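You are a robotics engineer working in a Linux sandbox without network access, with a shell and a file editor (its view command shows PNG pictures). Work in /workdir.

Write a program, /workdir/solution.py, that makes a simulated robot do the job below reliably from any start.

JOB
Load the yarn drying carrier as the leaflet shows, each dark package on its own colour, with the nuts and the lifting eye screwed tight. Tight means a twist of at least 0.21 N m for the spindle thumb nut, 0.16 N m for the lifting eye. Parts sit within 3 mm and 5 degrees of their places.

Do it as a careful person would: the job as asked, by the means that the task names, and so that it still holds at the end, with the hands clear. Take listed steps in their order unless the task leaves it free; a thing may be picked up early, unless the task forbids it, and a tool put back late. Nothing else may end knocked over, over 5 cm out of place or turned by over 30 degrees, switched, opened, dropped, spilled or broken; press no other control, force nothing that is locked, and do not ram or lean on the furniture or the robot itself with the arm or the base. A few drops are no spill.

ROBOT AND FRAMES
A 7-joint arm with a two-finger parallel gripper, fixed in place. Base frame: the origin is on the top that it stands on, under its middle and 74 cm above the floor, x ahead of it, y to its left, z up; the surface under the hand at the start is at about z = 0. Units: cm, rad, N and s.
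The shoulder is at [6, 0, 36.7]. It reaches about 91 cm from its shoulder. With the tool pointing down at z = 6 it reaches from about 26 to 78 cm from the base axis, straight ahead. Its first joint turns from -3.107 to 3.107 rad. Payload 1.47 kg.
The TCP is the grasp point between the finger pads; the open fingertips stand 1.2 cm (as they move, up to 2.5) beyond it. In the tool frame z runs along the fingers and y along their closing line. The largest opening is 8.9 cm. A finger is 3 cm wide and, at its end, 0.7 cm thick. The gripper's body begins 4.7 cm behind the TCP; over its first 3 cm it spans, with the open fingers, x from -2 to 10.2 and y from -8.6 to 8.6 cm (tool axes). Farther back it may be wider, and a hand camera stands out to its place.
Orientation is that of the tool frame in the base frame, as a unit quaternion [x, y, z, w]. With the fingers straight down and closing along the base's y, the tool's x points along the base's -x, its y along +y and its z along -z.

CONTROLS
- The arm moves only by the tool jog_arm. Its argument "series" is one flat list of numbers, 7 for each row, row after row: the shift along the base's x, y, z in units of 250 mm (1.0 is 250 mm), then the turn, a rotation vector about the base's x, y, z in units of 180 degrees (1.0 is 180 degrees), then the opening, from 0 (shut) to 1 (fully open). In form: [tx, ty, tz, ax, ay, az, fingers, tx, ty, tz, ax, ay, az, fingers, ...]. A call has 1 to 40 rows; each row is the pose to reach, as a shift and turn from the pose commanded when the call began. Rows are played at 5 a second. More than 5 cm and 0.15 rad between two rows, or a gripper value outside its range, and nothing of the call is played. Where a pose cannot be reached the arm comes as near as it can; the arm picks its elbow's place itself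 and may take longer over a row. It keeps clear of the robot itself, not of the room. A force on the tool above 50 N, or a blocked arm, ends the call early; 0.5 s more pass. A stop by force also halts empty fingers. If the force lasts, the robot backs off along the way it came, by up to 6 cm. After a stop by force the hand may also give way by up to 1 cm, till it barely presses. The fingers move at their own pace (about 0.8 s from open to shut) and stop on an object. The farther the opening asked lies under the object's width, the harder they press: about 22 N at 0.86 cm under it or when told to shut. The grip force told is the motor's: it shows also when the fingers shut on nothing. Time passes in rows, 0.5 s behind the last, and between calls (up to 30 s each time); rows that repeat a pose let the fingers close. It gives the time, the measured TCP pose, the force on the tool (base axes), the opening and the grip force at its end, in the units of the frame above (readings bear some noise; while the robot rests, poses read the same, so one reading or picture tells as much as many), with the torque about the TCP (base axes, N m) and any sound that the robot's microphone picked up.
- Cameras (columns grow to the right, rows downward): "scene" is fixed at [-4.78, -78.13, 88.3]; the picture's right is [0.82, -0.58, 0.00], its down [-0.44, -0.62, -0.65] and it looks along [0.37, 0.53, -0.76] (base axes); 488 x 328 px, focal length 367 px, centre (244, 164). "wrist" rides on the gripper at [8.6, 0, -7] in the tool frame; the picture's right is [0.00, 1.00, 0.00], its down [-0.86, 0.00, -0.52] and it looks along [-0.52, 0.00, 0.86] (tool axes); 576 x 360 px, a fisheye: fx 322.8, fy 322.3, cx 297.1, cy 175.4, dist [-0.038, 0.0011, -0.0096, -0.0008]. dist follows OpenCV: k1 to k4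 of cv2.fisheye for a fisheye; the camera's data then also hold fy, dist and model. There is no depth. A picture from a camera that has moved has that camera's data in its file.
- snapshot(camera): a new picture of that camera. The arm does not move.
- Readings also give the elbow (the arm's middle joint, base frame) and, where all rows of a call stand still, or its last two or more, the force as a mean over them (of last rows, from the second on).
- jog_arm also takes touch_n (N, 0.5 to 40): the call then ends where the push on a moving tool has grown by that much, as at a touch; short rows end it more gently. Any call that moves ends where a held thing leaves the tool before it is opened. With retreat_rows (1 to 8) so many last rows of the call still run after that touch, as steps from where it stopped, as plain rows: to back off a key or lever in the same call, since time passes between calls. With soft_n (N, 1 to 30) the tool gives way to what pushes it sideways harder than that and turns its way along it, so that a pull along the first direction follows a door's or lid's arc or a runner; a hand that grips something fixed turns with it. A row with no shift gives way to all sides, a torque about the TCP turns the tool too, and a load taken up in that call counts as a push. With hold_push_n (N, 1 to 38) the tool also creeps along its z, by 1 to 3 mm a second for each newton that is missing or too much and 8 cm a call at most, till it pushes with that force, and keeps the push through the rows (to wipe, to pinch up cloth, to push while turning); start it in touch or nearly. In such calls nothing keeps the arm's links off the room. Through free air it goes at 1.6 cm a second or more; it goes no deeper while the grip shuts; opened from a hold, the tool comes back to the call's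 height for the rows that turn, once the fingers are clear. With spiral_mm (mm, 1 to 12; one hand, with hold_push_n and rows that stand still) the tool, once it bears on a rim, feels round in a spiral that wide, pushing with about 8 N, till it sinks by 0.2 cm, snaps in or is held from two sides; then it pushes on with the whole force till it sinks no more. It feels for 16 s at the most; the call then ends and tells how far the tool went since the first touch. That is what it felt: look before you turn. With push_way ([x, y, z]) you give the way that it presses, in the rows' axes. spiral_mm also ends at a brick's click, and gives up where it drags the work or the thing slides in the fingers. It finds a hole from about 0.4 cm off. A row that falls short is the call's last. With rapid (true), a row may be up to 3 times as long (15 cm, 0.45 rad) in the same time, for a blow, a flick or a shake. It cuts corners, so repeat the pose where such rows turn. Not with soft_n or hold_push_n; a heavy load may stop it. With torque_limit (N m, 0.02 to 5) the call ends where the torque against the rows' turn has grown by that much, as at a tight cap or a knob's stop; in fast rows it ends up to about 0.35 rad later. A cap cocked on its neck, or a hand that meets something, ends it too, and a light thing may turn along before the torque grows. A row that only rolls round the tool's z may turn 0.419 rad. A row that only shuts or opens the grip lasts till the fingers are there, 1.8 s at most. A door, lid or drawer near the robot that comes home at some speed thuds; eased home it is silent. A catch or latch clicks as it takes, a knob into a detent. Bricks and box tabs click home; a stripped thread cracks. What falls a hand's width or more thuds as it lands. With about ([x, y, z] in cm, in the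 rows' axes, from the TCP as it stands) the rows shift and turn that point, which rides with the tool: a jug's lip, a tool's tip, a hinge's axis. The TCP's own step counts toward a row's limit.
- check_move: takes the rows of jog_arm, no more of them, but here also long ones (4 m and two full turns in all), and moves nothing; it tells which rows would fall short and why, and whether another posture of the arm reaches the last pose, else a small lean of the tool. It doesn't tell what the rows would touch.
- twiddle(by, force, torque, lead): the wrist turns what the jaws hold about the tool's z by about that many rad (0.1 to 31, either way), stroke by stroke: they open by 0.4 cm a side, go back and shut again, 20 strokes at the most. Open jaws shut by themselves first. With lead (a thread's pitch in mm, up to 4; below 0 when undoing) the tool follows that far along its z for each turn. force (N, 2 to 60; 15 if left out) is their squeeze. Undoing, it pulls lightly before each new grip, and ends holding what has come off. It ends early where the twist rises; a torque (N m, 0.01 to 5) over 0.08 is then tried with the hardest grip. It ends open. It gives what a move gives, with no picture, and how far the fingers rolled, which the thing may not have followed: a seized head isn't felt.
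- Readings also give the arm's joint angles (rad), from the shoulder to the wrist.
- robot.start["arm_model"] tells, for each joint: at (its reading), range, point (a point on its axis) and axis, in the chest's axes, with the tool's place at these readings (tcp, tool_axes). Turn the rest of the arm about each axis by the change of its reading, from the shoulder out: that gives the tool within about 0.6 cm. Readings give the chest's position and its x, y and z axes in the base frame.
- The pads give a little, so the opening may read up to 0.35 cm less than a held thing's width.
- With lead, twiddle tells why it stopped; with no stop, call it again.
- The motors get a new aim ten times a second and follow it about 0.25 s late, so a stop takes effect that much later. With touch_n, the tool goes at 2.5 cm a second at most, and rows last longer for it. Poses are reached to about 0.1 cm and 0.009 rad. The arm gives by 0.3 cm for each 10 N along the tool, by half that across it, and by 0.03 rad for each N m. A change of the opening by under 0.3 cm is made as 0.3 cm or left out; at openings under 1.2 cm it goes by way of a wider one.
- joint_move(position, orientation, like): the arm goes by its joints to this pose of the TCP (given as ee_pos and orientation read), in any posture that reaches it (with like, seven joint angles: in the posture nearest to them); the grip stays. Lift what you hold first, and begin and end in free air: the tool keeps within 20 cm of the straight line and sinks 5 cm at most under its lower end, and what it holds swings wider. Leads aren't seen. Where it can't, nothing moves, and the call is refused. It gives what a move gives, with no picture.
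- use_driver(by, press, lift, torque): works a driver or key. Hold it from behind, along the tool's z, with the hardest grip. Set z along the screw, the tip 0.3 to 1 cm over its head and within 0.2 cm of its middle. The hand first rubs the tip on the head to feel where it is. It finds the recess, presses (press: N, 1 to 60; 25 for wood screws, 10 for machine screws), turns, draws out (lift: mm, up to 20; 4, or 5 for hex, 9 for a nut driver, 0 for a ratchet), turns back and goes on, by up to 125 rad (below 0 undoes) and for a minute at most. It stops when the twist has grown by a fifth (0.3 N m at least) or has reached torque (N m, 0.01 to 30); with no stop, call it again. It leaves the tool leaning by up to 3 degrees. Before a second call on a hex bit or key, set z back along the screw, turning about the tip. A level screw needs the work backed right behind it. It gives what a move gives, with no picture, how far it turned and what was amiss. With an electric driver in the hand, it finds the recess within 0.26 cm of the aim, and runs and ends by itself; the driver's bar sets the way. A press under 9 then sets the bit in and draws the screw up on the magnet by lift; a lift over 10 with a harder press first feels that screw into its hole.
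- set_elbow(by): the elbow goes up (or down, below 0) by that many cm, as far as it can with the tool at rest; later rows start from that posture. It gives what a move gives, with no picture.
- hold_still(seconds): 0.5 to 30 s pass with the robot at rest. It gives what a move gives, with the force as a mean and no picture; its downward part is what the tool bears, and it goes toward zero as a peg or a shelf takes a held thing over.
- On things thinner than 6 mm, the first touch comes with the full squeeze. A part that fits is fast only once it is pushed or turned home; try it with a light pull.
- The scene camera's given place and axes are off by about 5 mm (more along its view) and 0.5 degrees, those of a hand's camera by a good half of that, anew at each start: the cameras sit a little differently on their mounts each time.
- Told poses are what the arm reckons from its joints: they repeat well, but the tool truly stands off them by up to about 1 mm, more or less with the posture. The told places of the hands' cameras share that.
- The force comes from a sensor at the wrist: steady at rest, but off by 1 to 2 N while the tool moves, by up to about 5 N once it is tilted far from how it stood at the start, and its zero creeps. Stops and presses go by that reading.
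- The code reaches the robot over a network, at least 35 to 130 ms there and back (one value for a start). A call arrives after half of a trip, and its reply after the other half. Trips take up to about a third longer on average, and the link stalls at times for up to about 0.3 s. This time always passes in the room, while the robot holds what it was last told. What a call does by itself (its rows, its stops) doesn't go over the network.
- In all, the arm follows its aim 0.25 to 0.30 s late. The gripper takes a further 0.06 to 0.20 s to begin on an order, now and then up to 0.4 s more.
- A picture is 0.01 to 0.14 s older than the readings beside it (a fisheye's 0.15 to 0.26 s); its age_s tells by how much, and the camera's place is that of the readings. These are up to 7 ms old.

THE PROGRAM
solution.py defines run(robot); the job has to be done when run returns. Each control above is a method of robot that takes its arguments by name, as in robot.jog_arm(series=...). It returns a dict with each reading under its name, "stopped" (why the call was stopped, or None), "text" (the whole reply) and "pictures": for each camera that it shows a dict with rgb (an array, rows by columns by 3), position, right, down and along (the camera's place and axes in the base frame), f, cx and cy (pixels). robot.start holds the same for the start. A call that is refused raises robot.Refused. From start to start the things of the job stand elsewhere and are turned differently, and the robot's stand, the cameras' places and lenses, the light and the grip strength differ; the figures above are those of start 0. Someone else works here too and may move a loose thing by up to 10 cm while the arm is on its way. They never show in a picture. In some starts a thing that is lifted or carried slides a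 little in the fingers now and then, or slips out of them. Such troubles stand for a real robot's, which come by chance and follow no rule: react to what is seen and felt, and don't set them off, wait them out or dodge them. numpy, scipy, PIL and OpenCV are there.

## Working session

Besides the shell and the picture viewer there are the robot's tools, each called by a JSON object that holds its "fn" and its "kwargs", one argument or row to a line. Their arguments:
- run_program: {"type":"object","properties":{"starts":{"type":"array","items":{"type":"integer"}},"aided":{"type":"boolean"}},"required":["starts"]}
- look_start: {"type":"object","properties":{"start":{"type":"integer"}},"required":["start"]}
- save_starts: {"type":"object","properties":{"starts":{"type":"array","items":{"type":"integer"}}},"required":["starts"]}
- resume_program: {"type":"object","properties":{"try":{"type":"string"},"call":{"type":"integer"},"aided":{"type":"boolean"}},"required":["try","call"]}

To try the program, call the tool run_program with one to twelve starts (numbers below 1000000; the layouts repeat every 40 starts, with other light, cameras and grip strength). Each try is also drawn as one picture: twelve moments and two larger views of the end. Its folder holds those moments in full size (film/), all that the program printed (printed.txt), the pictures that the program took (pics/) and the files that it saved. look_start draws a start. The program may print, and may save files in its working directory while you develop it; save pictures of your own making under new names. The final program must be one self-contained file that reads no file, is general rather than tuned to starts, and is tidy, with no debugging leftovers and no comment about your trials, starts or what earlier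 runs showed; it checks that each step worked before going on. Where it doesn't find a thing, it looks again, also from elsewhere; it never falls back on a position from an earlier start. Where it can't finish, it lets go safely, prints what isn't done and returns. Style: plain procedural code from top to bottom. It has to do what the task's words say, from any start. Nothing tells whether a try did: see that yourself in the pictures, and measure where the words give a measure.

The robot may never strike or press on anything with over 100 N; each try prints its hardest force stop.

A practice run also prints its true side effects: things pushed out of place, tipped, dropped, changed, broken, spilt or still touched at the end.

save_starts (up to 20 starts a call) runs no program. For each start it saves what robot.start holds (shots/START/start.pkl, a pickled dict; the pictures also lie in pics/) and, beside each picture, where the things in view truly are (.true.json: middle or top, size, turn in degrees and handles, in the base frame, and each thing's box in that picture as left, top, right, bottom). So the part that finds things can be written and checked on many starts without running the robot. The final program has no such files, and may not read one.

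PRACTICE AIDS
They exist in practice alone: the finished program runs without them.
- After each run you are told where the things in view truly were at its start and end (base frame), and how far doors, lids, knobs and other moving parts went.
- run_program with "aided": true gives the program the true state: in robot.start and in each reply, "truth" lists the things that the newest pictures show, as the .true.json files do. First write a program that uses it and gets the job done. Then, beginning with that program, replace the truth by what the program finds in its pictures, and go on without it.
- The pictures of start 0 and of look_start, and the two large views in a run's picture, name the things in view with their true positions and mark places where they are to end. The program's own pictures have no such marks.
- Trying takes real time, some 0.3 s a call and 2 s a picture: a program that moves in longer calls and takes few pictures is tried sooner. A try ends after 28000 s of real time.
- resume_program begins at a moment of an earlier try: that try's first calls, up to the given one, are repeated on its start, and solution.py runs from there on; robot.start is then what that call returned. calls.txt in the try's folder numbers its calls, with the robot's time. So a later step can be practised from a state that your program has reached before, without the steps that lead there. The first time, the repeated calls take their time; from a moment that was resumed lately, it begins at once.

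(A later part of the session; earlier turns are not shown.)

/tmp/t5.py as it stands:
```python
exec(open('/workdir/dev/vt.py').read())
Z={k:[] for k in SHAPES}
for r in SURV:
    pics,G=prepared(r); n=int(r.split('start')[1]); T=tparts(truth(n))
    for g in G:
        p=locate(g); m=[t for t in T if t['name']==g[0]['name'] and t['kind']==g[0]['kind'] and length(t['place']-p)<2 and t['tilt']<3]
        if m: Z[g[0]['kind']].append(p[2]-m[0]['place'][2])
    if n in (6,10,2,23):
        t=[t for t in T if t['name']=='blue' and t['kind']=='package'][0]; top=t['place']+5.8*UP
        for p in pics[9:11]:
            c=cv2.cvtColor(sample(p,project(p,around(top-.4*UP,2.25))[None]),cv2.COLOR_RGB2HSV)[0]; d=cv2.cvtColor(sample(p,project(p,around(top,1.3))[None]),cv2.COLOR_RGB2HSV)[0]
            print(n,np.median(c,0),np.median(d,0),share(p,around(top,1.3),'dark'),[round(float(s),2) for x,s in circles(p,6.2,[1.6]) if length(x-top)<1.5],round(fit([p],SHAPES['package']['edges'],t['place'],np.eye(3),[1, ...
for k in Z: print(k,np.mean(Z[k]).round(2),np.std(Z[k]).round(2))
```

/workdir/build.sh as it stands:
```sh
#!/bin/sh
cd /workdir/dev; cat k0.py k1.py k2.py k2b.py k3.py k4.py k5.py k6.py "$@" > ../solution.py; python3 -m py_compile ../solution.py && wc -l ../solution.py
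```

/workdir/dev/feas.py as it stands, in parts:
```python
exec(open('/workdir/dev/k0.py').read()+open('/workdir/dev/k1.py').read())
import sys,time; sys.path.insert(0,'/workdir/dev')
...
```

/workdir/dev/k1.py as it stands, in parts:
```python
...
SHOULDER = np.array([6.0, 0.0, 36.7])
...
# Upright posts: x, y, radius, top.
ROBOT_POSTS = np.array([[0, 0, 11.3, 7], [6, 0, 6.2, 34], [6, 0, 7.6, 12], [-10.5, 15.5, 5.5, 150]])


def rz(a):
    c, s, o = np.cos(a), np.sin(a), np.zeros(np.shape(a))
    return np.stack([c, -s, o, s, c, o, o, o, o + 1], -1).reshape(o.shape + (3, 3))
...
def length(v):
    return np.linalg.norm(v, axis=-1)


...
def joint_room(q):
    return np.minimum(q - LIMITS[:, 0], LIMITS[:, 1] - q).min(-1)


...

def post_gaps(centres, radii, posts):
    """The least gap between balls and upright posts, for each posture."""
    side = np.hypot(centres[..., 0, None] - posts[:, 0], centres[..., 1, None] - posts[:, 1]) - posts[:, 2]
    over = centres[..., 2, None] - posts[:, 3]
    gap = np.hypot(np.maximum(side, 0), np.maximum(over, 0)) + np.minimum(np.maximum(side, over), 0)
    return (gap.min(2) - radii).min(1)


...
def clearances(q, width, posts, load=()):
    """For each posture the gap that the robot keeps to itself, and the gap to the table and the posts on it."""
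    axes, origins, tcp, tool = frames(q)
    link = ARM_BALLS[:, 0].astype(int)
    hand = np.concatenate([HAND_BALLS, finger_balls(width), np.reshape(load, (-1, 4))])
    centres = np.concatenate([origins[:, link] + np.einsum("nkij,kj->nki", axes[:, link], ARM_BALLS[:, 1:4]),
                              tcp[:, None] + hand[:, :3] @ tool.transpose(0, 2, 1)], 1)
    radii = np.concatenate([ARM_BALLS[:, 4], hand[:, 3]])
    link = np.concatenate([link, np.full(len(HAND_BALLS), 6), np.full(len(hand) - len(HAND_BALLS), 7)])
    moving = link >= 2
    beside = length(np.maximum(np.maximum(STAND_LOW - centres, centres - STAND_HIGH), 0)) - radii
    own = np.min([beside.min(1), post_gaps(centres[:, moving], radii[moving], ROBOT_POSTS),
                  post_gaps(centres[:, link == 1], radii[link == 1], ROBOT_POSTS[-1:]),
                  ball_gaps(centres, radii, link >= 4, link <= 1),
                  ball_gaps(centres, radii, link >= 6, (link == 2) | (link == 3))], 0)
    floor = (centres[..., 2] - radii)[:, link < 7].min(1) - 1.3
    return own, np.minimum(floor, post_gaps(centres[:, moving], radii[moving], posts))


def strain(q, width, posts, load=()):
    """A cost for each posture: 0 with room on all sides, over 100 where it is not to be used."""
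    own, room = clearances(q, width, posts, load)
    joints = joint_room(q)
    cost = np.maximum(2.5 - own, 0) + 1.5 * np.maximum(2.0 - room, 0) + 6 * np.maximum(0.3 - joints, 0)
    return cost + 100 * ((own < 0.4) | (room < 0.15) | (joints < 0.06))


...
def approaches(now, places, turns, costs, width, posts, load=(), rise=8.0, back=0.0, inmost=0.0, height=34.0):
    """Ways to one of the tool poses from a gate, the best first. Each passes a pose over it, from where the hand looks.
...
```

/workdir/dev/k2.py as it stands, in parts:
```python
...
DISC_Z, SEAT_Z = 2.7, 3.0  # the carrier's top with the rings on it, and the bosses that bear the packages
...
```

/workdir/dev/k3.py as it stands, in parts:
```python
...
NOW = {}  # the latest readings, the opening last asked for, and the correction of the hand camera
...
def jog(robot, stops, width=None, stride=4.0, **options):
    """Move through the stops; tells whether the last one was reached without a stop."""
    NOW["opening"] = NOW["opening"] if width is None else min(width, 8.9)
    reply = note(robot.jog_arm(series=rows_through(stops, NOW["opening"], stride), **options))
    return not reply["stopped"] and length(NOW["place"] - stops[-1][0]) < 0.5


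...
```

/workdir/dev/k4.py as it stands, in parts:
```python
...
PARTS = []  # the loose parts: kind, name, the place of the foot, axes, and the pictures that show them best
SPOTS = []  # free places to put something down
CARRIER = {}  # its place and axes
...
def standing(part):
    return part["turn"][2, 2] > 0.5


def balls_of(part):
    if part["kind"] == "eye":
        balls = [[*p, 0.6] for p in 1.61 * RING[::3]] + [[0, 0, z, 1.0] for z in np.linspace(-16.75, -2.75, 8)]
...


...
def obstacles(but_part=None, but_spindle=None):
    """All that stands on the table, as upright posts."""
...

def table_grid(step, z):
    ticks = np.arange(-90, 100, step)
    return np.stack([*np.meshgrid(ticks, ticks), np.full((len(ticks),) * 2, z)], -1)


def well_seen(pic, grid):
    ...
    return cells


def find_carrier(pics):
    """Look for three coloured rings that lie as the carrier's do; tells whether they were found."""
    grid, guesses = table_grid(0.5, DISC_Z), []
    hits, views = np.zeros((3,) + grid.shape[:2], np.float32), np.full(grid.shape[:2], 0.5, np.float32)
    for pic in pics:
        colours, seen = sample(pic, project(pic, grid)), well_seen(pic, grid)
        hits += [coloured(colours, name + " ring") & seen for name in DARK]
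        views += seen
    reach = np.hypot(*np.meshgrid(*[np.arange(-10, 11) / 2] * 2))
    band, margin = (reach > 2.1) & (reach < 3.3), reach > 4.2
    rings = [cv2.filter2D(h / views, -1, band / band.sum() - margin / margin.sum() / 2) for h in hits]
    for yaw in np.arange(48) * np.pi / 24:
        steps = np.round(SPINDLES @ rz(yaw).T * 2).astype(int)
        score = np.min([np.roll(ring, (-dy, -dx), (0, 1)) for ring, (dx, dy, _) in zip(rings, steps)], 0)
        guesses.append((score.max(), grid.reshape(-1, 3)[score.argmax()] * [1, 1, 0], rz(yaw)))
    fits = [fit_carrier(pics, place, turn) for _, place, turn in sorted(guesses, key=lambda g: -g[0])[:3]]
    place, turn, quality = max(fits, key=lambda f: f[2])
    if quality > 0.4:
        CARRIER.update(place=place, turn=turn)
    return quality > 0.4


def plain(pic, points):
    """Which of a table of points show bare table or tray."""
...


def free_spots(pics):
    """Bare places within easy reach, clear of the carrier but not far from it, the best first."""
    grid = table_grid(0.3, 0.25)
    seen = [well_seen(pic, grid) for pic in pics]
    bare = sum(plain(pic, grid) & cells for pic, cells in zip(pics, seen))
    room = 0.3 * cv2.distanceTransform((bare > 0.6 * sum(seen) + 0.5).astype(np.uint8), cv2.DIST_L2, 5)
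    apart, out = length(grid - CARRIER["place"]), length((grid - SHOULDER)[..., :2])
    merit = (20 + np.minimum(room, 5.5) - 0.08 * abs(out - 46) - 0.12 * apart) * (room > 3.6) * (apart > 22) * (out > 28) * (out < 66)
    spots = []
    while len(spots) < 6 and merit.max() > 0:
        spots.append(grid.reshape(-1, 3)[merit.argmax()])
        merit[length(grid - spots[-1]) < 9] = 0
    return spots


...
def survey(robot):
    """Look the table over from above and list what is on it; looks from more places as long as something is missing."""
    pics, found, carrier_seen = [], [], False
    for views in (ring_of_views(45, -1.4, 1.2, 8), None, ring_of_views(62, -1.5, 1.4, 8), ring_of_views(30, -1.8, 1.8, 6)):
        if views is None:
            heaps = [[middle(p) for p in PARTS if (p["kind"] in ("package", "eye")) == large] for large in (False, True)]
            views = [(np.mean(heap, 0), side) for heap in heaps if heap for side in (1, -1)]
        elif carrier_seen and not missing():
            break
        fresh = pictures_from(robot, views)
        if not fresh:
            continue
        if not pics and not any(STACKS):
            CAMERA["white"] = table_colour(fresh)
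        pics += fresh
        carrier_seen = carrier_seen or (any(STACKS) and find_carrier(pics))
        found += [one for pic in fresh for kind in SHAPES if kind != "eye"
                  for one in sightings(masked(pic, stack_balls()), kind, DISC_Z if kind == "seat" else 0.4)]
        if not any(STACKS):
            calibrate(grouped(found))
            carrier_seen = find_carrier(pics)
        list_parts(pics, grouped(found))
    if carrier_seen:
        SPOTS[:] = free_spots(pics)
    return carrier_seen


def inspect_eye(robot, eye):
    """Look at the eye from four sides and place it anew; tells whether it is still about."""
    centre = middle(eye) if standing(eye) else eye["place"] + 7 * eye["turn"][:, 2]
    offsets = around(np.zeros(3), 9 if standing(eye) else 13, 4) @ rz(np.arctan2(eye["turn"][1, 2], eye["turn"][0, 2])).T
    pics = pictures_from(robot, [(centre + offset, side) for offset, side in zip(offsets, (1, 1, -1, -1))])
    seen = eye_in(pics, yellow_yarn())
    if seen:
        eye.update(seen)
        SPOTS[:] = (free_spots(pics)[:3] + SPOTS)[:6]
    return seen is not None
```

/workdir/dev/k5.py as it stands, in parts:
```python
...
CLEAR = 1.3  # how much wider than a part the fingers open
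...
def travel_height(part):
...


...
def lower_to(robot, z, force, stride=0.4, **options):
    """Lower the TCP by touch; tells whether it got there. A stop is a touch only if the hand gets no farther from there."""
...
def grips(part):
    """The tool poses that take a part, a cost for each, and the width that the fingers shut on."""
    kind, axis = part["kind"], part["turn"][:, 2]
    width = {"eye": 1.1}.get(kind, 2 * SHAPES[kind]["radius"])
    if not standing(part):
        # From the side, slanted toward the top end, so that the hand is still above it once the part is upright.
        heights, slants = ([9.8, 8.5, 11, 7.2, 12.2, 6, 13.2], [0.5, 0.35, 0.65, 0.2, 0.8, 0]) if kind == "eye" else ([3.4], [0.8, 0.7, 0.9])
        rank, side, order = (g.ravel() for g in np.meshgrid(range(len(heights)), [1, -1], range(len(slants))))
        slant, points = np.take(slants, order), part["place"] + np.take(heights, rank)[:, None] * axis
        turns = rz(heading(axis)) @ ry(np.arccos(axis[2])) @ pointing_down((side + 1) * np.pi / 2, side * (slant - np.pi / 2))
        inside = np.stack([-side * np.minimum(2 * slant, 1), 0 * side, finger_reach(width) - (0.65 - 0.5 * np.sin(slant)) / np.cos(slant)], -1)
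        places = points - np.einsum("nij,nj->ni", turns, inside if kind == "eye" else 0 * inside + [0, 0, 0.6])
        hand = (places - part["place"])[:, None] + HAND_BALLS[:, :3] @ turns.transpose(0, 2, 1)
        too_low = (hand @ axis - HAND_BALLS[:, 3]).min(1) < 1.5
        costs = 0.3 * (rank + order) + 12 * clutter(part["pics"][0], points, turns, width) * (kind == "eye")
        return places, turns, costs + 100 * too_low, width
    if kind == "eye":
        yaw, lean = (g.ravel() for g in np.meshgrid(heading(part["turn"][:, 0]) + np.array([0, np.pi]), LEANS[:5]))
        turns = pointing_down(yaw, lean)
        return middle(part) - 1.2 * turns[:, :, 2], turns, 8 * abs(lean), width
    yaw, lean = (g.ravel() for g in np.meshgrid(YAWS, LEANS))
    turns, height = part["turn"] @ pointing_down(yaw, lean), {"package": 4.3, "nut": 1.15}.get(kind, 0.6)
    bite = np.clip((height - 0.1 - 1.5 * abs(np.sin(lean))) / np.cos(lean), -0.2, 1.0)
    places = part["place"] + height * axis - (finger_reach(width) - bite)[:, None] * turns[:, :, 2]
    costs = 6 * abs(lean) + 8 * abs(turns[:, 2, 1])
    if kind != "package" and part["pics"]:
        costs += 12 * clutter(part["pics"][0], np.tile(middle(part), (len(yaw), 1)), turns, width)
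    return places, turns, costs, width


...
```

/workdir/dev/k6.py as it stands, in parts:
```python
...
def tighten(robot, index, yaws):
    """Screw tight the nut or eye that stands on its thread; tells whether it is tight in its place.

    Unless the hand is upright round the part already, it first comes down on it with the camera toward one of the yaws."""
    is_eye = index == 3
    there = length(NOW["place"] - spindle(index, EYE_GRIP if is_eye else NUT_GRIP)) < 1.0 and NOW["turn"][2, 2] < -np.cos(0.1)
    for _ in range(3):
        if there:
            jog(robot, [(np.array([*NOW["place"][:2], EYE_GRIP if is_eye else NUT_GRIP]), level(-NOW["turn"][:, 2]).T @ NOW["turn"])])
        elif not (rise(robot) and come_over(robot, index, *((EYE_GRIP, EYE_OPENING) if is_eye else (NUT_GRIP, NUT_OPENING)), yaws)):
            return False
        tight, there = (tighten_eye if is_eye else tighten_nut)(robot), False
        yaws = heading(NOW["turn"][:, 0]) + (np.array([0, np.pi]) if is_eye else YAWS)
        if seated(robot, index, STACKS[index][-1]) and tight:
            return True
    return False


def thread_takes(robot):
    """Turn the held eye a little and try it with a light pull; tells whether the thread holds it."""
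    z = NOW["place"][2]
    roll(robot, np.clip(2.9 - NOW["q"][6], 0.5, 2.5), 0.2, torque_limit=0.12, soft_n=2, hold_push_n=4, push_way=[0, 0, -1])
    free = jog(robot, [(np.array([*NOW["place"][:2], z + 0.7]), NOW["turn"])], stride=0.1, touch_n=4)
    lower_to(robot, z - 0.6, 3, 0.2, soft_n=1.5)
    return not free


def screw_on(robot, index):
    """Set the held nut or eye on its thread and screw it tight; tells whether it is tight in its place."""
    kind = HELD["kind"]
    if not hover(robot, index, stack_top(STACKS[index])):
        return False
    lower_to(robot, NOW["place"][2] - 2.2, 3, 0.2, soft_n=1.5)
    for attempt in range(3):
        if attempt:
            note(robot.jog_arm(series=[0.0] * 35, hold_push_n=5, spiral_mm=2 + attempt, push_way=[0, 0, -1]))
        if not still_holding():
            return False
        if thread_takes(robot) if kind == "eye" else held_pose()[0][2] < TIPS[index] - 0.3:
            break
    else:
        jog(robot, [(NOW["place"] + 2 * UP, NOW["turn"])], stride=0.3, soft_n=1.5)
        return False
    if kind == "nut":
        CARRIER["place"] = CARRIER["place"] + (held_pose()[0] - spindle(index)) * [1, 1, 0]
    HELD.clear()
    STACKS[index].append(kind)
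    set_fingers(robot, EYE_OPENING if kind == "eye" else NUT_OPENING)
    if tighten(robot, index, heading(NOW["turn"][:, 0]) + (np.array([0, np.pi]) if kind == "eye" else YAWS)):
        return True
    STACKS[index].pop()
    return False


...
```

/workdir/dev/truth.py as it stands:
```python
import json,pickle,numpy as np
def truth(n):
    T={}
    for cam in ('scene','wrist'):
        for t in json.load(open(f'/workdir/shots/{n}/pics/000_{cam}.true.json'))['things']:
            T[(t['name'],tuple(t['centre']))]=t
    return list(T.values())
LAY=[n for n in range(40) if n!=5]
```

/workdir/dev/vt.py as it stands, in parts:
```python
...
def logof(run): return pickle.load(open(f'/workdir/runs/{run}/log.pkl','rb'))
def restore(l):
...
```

```bash
cd /workdir; cp dev/k?.py dev/k2b.py dev/old/ ; python3 - <<'E'
import re
def sub(f,a,b):
    s=open(f).read(); assert s.count(a)==1,(f,a,s.count(a)); open(f,'w').write(s.replace(a,b))
sub('dev/k1.py','''[-10.5, 15.5, 5.5, 150]])
''','''[-10.5, 15.5, 5.5, 150]])
# A map of the table in cells of 0.5 cm: how far it is to ground that was not seen to be bare, where tall things may stand.
TICKS, TALL = np.arange(-90, 100, 0.5), 30.0
ROOM = np.full((len(TICKS), len(TICKS)), 99.0)
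''')
sub('dev/k1.py','''def post_gaps(centres, radii, posts):
    """The least gap between balls and upright posts, for each posture."""
    side = np.hypot(centres[..., 0, None] - posts[:, 0], centres[..., 1, None] - posts[:, 1]) - posts[:, 2]
    over = centres[..., 2, None] - posts[:, 3]
    gap = np.hypot(np.maximum(side, 0), np.maximum(over, 0)) + np.minimum(np.maximum(side, over), 0)
    return (gap.min(2) - radii).min(1)
''','''def gap_to(side, over):
    """The distance from an upright thing of a point that far beside it and over it; below 0 inside."""
    return np.hypot(np.maximum(side, 0), np.maximum(over, 0)) + np.minimum(np.maximum(side, over), 0)


def post_gaps(centres, radii, posts):
    """The least gap between balls and upright posts, for each posture."""
    side = np.hypot(centres[..., 0, None] - posts[:, 0], centres[..., 1, None] - posts[:, 1]) - posts[:, 2]
    return (gap_to(side, centres[..., 2, None] - posts[:, 3]).min(2) - radii).min(1)
''')
sub('dev/k1.py','''    """For each posture the gap that the robot keeps to itself, and the gap to the table and the posts on it."""''','''    """For each posture the gaps that the robot keeps to itself, to the table and the posts on it, and to unknown ground."""''')
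sub('dev/k1.py','''    return own, np.minimum(floor, post_gaps(centres[:, moving], radii[moving], posts))
''','''    cells = np.searchsorted(TICKS[:-1], centres[..., :2])
    unknown = (gap_to(ROOM[cells[..., 1], cells[..., 0]], centres[..., 2] - TALL) - radii).min(1)
    return own, np.minimum(floor, post_gaps(centres[:, moving], radii[moving], posts)), unknown
''')
sub('dev/k1.py','''    own, room = clearances(q, width, posts, load)
    joints = joint_room(q)
    cost = np.maximum(2.5 - own, 0) + 1.5 * np.maximum(2.0 - room, 0) + 6 * np.maximum(0.3 - joints, 0)
''','''    own, room, unknown = clearances(q, width, posts, load)
    joints = joint_room(q)
    cost = np.maximum(2.5 - own, 0) + 1.5 * np.maximum(2.0 - room, 0) + np.clip(2.0 - unknown, 0, 15) + 6 * np.maximum(0.3 - joints, 0)
''')
sub('dev/k4.py','''def table_grid(step, z):
    ticks = np.arange(-90, 100, step)
    return np.stack([*np.meshgrid(ticks, ticks), np.full((len(ticks),) * 2, z)], -1)
''','''def table_grid(z):
    return np.stack([*np.meshgrid(TICKS, TICKS), np.full(ROOM.shape, z)], -1)
''')
sub('dev/k4.py','table_grid(0.5, DISC_Z)','table_grid(DISC_Z)')
sub('dev/k4.py','''def free_spots(pics):
    """Bare places within easy reach, clear of the carrier but not far from it, the best first."""
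    grid = table_grid(0.3, 0.25)
    seen = [well_seen(pic, grid) for pic in pics]
    bare = sum(plain(pic, grid) & cells for pic, cells in zip(pics, seen))
    room = 0.3 * cv2.distanceTransform((bare > 0.6 * sum(seen) + 0.5).astype(np.uint8), cv2.DIST_L2, 5)
    apart, out = length(grid - CARRIER["place"]), length((grid - SHOULDER)[..., :2])
    merit = (20 + np.minimum(room, 5.5) - 0.08 * abs(out - 46) - 0.12 * apart) * (room > 3.6) * (apart > 22) * (out > 28) * (out < 66)
    spots = []
''','''def depth_in(cells):
    """How far inside a region each cell of the map lies."""
    return 0.5 * cv2.distanceTransform(cells.astype(np.uint8), cv2.DIST_L2, 5)


def wide_part(cells, radius):
    """What discs of that radius can cover of a region."""
    return depth_in(depth_in(cells) <= radius) <= radius


def bare_ground(pics):
    grid = table_grid(0.25)
    seen = [well_seen(pic, grid) for pic in pics]
    return sum(plain(pic, grid) & cells for pic, cells in zip(pics, seen)) > 0.6 * sum(seen) + 0.5


def map_ground(bare):
    """Note where things may stand that are no part of the job."""
    clear, grid = wide_part(bare, 3.0), table_grid(0.0)[..., :2]
    for spot, radius in [(SHOULDER, 24), (CARRIER["place"], 15)] + [(ball, 9) for part in PARTS for ball in balls_of(part)]:
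        clear |= length(grid - spot[:2]) < radius
    unknown = wide_part(~clear, 3.5)
    ROOM[:] = depth_in(~unknown) - depth_in(unknown)


def free_spots(bare):
    """Bare places within easy reach, clear of the carrier but not far from it, the best first."""
    grid, room, spots = table_grid(0.25), depth_in(bare), []
    apart, out = length(grid - CARRIER["place"]), length((grid - SHOULDER)[..., :2])
    merit = 20 + np.minimum(room, 5.5) + 0.1 * np.minimum(ROOM, 18) - 0.08 * abs(out - 46) - 0.12 * apart
    merit *= (room > 3.7) * (apart > 22) * (out > 28) * (out < 66)
''')
sub('dev/k4.py','''        SPOTS[:] = free_spots(pics)
''','''        bare = bare_ground(pics)
        map_ground(bare)
        SPOTS[:] = free_spots(bare)
''')
sub('dev/k4.py','(free_spots(pics)[:3] + SPOTS)[:6]','(free_spots(bare_ground(pics))[:3] + SPOTS)[:6]')
sub('dev/k6.py','''def thread_takes(robot):
    """Turn the held eye a little and try it with a light pull; tells whether the thread holds it."""''','''def thread_takes(robot, hanging):
    """Turn the held eye a little and try it with a light pull; tells whether the thread holds it.

    hanging is the upward force that was read with the eye in free air."""''')
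sub('dev/k6.py','''    free = jog(robot, [(np.array([*NOW["place"][:2], z + 0.7]), NOW["turn"])], stride=0.1, touch_n=4)
''','''    pull = np.clip(NOW["force"][2] - hanging + 4, 3, 16)
    free = jog(robot, [(np.array([*NOW["place"][:2], z + 0.7]), NOW["turn"])], stride=0.1, touch_n=float(pull))
''')
sub('dev/k6.py','''        return False
    lower_to(robot, NOW["place"][2] - 2.2, 3, 0.2, soft_n=1.5)
''','''        return False
    hanging = NOW["force"][2]
    lower_to(robot, NOW["place"][2] - 2.2, 3, 0.2, soft_n=1.5)
''')
sub('dev/k6.py','thread_takes(robot) if','thread_takes(robot, hanging) if')
E
grep -n "clearances\|table_grid\|free_spots" dev/t[3-8].py | head; cat dev/t5.py; for n in 0 1 2 8 11; do echo == $n; grep -n "way\|put_down\|shut_on\|take" runs/021_start$n/trace.txt | cut -c1-170 | head -12; done
```

```text
dev/t7.py:6:q,index=postures(places,turns); own,room=clearances(q,2.4,posts); st=strain(q,2.4,posts)
from vt import *
import sys
for n in [0,1,2,6,8,11,14]:
    L=logof(f'020_start{n}'); restore(L[-1]); NOW['q']=np.array([0,-.3,0,2.2,0,1.4,0.])
    pics=[l['pic'] for l in L[-4:]]
    eye=eye_in(pics,yellow_yarn()); PARTS[:]=[p for p in PARTS if p['name']!='eye']
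    places,turns,costs,width=grips(eye)
    for s in STACKS[:3]: s[:]=['package','spacer','package','plate','nut']
    PARTS.clear(); posts=obstacles()
    w=approaches(NOW['q'],places,turns,costs,width+CLEAR,posts,[[0,0,2.6,.55]],inmost=int(sys.argv[1]),rise=int(sys.argv[2]),height=44)
    print(n,eye['place'],eye['turn'][:,2],'ways',len(w),end=' ')
    if not w: print(); continue
    w=w[0]; print('cost %.1f'%w['cost'],'idx',w['index'],'z',w['turn'][:,2],'xz %.2f'%w['turn'][2,0],w['q'])
    NOW.update(place=w['place'],turn=w['turn'],q=w['high']); T=w['turn'].T@eye['turn']
    HELD.update(eye,turn=T,place=w['turn'].T@(eye['place']-w['place']),width=1.1); spots=L[-1]['spots']
    turns=np.tile(rz(YAWS)@T.T,(len(spots),1,1)); places=np.repeat(spots,24,0)-turns@HELD['place']
    v=approaches(NOW['q'],places,turns,0.4*np.repeat(range(len(spots)),24),3.9,posts,load_balls(),height=44)
    if v: print('    put',len(v),'cost %.1f'%v[0]['cost'],v[0]['place'],v[0]['turn'][:,2],v[0]['q'],v[0]['high'],'line %.1f'%line_costs(NOW['q'][None],v[0]['high'][None],posts,load_balls())[0])
    else: print('    NO PUT',spots)
    HELD.clear()
== 0
27: > take {eye [34.95  2.05  1.52]} t=102
28:  way 6 rank 0 cost 14.2 z[-0.  0. -1.] x[-0.99  0.13  0.  ] q[ 2.57 -0.6  -2.19  2.91  1.3  -0.5   2.3 ]
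34:  < shut_on {eye [34.95  2.05  1.52]} 1.10 = True
35: < take  = True
36: > put_down  t=125
37:  REFUSED joint_move [ 2.35 -0.67 -1.51  0.91  1.79 -0.95 -0.63] [ 1.45  0.21 -1.71  1.69  0.86  0.29  1.33] it found no way there; nothing moved
38:  REFUSED joint_move [ 2.35 -0.67 -1.51  0.91  1.79 -0.95 -0.63] [ 1.9  -0.23 -1.61  1.3   1.32 -0.33  0.35] it found no way there; nothing moved
39:  REFUSED joint_move [ 2.15 -0.46 -1.56  1.09  1.56 -0.65 -0.16] [ 1.9  -0.23 -1.61  1.3   1.32 -0.33  0.35] it found no way there; nothing moved
40:  way 134 rank 20 cost 2.5 z[-0.31  0.95  0.  ] x[ 0. -0.  1.] q[ 2.26 -1.5  -2.28  1.56  0.3   1.35 -2.3 ]
43:  way 132 rank 0 cost 1.8 z[0.2  0.98 0.  ] x[-0. -0.  1.] q[ 1.99 -1.66 -2.1   1.79  0.34  0.79 -2.3 ]
46: < put_down  = True
54: > take {eye [60.05 14.1  -0.32]} t=187
== 1
27: > take {eye [21.4  49.62  1.22]} t=101
28:  way 162 rank 0 cost 6.0 z[-0.47  0.02 -0.88] x[-0.88  0.04  0.47] q[ 0.73  0.94  0.3   1.58  0.2   0.93 -2.3 ]
33:  < shut_on {eye [21.4  49.62  1.22]} 1.10 = True
35: < take  = False
== 2
23:  REFUSED joint_move [ 1.21 -0.29 -0.44  1.48 -1.18  0.08  1.09] [ 1.08 -0.09  0.23  2.15 -0.57  1.19  1.9 ] it found no way there; nothing moved
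28: > take {eye [31.16 37.96  1.15]} t=100
29:  way 103 rank 0 cost 6.3 z[ 0.28 -0.14 -0.95] x[ 0.85 -0.43  0.31] q[ 1.84  0.68 -0.49  2.2   0.01  0.43  1.9 ]
34:  < shut_on {eye [31.16 37.96  1.15]} 1.10 = True
35: < take  = True
36: > put_down  t=118
37:  way 131 rank 0 cost 0.5 z[-0.24 -0.91 -0.34] x[ 0.09  0.33 -0.94] q[1.38 1.04 0.05 1.38 0.07 1.95 0.1 ]
41: < put_down  = True
48: > take {eye [ 8.45 34.13  0.05]} t=155
49:  way 125 rank 0 cost 0.5 z[ 0. -0. -1.] x[-0.94  0.35 -0.  ] q[ 1.41 -0.18  0.09  2.68  0.03  0.65 -1.3 ]
54:  < shut_on {eye [ 8.45 34.13  0.05]} 1.10 = True
55: < take  = True
== 8
27: > take {eye [36.89 35.01  1.63]} t=99
28:  way 100 rank 0 cost 5.8 z[ 0.27 -0.26 -0.93] x[ 0.67 -0.64  0.38] q[ 1.64  0.77 -0.45  2.01 -0.06  0.6   2.1 ]
33:  < shut_on {eye [36.89 35.01  1.63]} 1.10 = True
34: < take  = True
35: > put_down  t=117
36:  way 113 rank 0 cost 0.6 z[-0.93 -0.13 -0.34] x[ 0.34  0.05 -0.94] q[0.32 0.99 0.7  1.9  0.29 1.31 0.7 ]
40: < put_down  = True
47: > take {eye [10.46 38.57  0.06]} t=158
48:  way 99 rank 0 cost 1.0 z[ 0. -0. -1.] x[-0.24  0.97 -0.  ] q[ 2.27 -0.06 -0.82  2.53 -0.08  0.66 -0.3 ]
53:  < shut_on {eye [10.46 38.57  0.06]} 1.10 = True
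54: < take  = True
57:   way 133 rank 0 cost 0.6 z[-0.02  0.   -1.  ] x[ 1.   -0.   -0.02] q[ 1.04 -0.35 -0.22  2.72 -0.09  0.78  0.9 ]
== 11
27: > take {eye [38.45 42.61  2.91]} t=105
28:  way 46 rank 0 cost 10.5 z[-0.07 -0.07 -0.99] x[ 0.7   0.71 -0.1 ] q[0.89 1.16 0.01 1.07 0.   1.02 0.1 ]
33:  < shut_on {eye [38.45 42.61  2.91]} 1.10 = True
34: < take  = True
35: > put_down  t=125
36:  way 140 rank 0 cost 0.9 z[-0.67  0.74  0.  ] x[ 0. -0.  1.] q[ 0.05  1.69  0.84  0.67  0.49  1.68 -2.1 ]
40:  way 122 rank 0 cost 0.9 z[-1.    0.05  0.  ] x[ 0. -0.  1.] q[ 0.56  1.64  0.99  1.02  0.27  1.57 -2.1 ]
45: < put_down  = True
53: > take {eye [10.67 57.12  0.2 ]} t=172
54:  way 96 rank 0 cost 0.6 z[-0. -0. -1.] x[ 0.03  1.   -0.  ] q[ 1.61  0.5  -0.13  1.76  0.08  0.88 -0.1 ]
59:  < shut_on {eye [10.67 57.12  0.2 ]} 1.10 = True
60: < take  = True
```

```bash
cd /workdir; sed -n '/> take/,$p' runs/021_start1/trace.txt | cut -c1-200 | head -30; echo; sed -n '/> put_down/,/< put_down/p' runs/021_start0/trace.txt | cut -c1-220 | head -40; grep -il "slid\|slip" runs/0{18,20,21}_*/*.txt | head -20
```

```text
 > take {eye [21.4  49.62  1.22]} t=101
  way 162 rank 0 cost 6.0 z[-0.47  0.02 -0.88] x[-0.88  0.04  0.47] q[ 0.73  0.94  0.3   1.58  0.2   0.93 -2.3 ]
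  snap 16 [29.91 49.23 23.55]
  < recheck { } {eye [21.4  49.62  1.22]} = True
  #66 jog_arm touch_=5 p [29.91 49.2   3.53] w 2.37 F [-0.3, -0.1, 0.2] T [0.05, -0.06, 0.01] q7 -2.3   
  < reach_down  = True
  < shut_on {eye [21.4  49.62  1.22]} 1.10 = True
  #69 jog_arm  p [29.87 49.14 18.87] w 0.0 F [-0.9, -0.6, -0.1] T [0.11, -0.11, -0.04] q7 -2.2 STOP row 4: the held thing left the tool; the commande {'heard': 'thud'} 
 < take  = False
 > free_hand  t=123
 < free_hand  = True

 > put_down  t=125
  REFUSED joint_move [ 2.35 -0.67 -1.51  0.91  1.79 -0.95 -0.63] [ 1.45  0.21 -1.71  1.69  0.86  0.29  1.33] it found no way there; nothing moved
  REFUSED joint_move [ 2.35 -0.67 -1.51  0.91  1.79 -0.95 -0.63] [ 1.9  -0.23 -1.61  1.3   1.32 -0.33  0.35] it found no way there; nothing moved
  REFUSED joint_move [ 2.15 -0.46 -1.56  1.09  1.56 -0.65 -0.16] [ 1.9  -0.23 -1.61  1.3   1.32 -0.33  0.35] it found no way there; nothing moved
  way 134 rank 20 cost 2.5 z[-0.31  0.95  0.  ] x[ 0. -0.  1.] q[ 2.26 -1.5  -2.28  1.56  0.3   1.35 -2.3 ]
  snap 17 [51.61 13.95 44.04]
  #82 jog_arm  p [51.62 13.94 13.69] w 1.15 F [0.6, -0.4, -2.5] T [0.02, -0.02, 0.07] q7 -2.2 STOP row 14: the arm was blocked; the commanded pose i  
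  way 132 rank 0 cost 1.8 z[0.2  0.98 0.  ] x[-0. -0.  1.] q[ 1.99 -1.66 -2.1   1.79  0.34  0.79 -2.3 ]
  snap 18 [59.57 12.1  44.04]
  #90 jog_arm touch_=3 p [59.53 12.05 10.55] w 1.15 F [0.3, -0.5, -2.2] T [-0.03, -0.01, 0.06] q7 -2.3 STOP row 3: the force on the tool changed by as much a  
 < put_down  = True
runs/018_start0/trace.txt
runs/018_start10/trace.txt
runs/018_start12/trace.txt
runs/018_start15/trace.txt
runs/018_start3/trace.txt
runs/018_start41/trace.txt
runs/018_start48/trace.txt
runs/018_start54/trace.txt
```

```bash
cd /workdir; python3 - <<'E'
def sub(f,a,b):
    s=open(f).read(); assert s.count(a)==1,(f,a,s.count(a)); open(f,'w').write(s.replace(a,b))
sub('dev/k5.py','[0.5, 0.35, 0.65, 0.2, 0.8, 0]','[0.35, 0.2, 0.5, 0, 0.65, 0.8]')
E
cat > dev/t10.py <<'E'
from vt import *
from PIL import Image
ims=[]
for n in [0,1,3,6,7,11,14,23]:
    L=logof(f'020_start{n}'); k=[i for i,l in enumerate(L) if l['spots']][0]; restore(L[k]); pics=[l['pic'] for l in L[:k]]
    t=time.time(); bare=bare_ground(pics); map_ground(bare); SPOTS[:]=free_spots(bare)
    NOW['q']=np.array([0,-.3,0,2.2,0,1.4,0.]); out=[]
    for p in PARTS:
        p['pics']=[L[i]['pic'] for i in p['pics']]
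        places,turns,costs,width=grips(p); e=p['kind']=='eye'
        w=approaches(NOW['q'],places,turns,costs,width+CLEAR,obstacles(but_part=p),[[0,0,2.6,width/2]],inmost=22,rise=20 if e and not standing(p) else 8,height=travel_height(p))
        out.append('%.1f'%w[0]['cost'] if w else 'NONE')
    print(n,'%.1f'%(time.time()-t),len(SPOTS),' '.join(out))
    im=np.stack([np.clip(ROOM*8+128,0,255).astype(np.uint8)]*3,-1); im[bare,1]=200
    for s in SPOTS: cv2.circle(im,(int((s[0]+90)*2),int((s[1]+90)*2)),3,(255,0,255),-1)
    ims.append(im[20:360,150:380].transpose(1,0,2)[::-1,::-1])
Image.fromarray(np.vstack([np.hstack(ims[i:i+4]) for i in (0,4)])).save('pics/m.png')
E
python3 dev/t10.py && ./build.sh dbg.py
```

```text
0 18.9 6 0.4 0.4 3.7 0.9 1.0 1.6 0.4 4.7 3.5 3.1 6.7 3.4 4.6 8.0 1.4 11.6
1 18.4 6 2.6 2.3 3.2 6.5 0.3 5.6 0.3 0.5 1.8 4.5 2.9 0.4 0.4 4.4 0.3 6.2
3 15.4 6 3.1 3.0 2.5 6.4 2.8 8.0 2.6 2.6 0.6 4.0 0.3 0.7 1.6 4.9 0.3 0.3
6 14.3 6 3.6 2.6 3.1 0.3 0.3 0.3 0.3 4.9 1.9 0.4 2.8 3.0 3.0 2.0 3.3 6.3
7 11.7 6 3.2 3.5 3.4 6.3 2.7 2.5 3.1 0.3 0.3 6.0 0.3 0.3 2.3 0.6 6.5
11 13.5 6 2.6 3.0 1.9 0.6 0.3 1.6 0.3 3.3 2.9 1.9 6.2 3.4 0.3 4.3 0.3 10.2
14 15.3 6 4.1 2.8 6.5 4.1 3.1 0.4 0.3 1.8 0.4 0.3 0.5 6.2 0.3 4.0 3.3 6.3
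23 13.8 6 3.3 4.4 3.7 0.3 0.5 3.6 0.3 2.1 0.3 0.3 2.1 0.3 2.3 13.3 3.4 0.3
1506 ../solution.py
```

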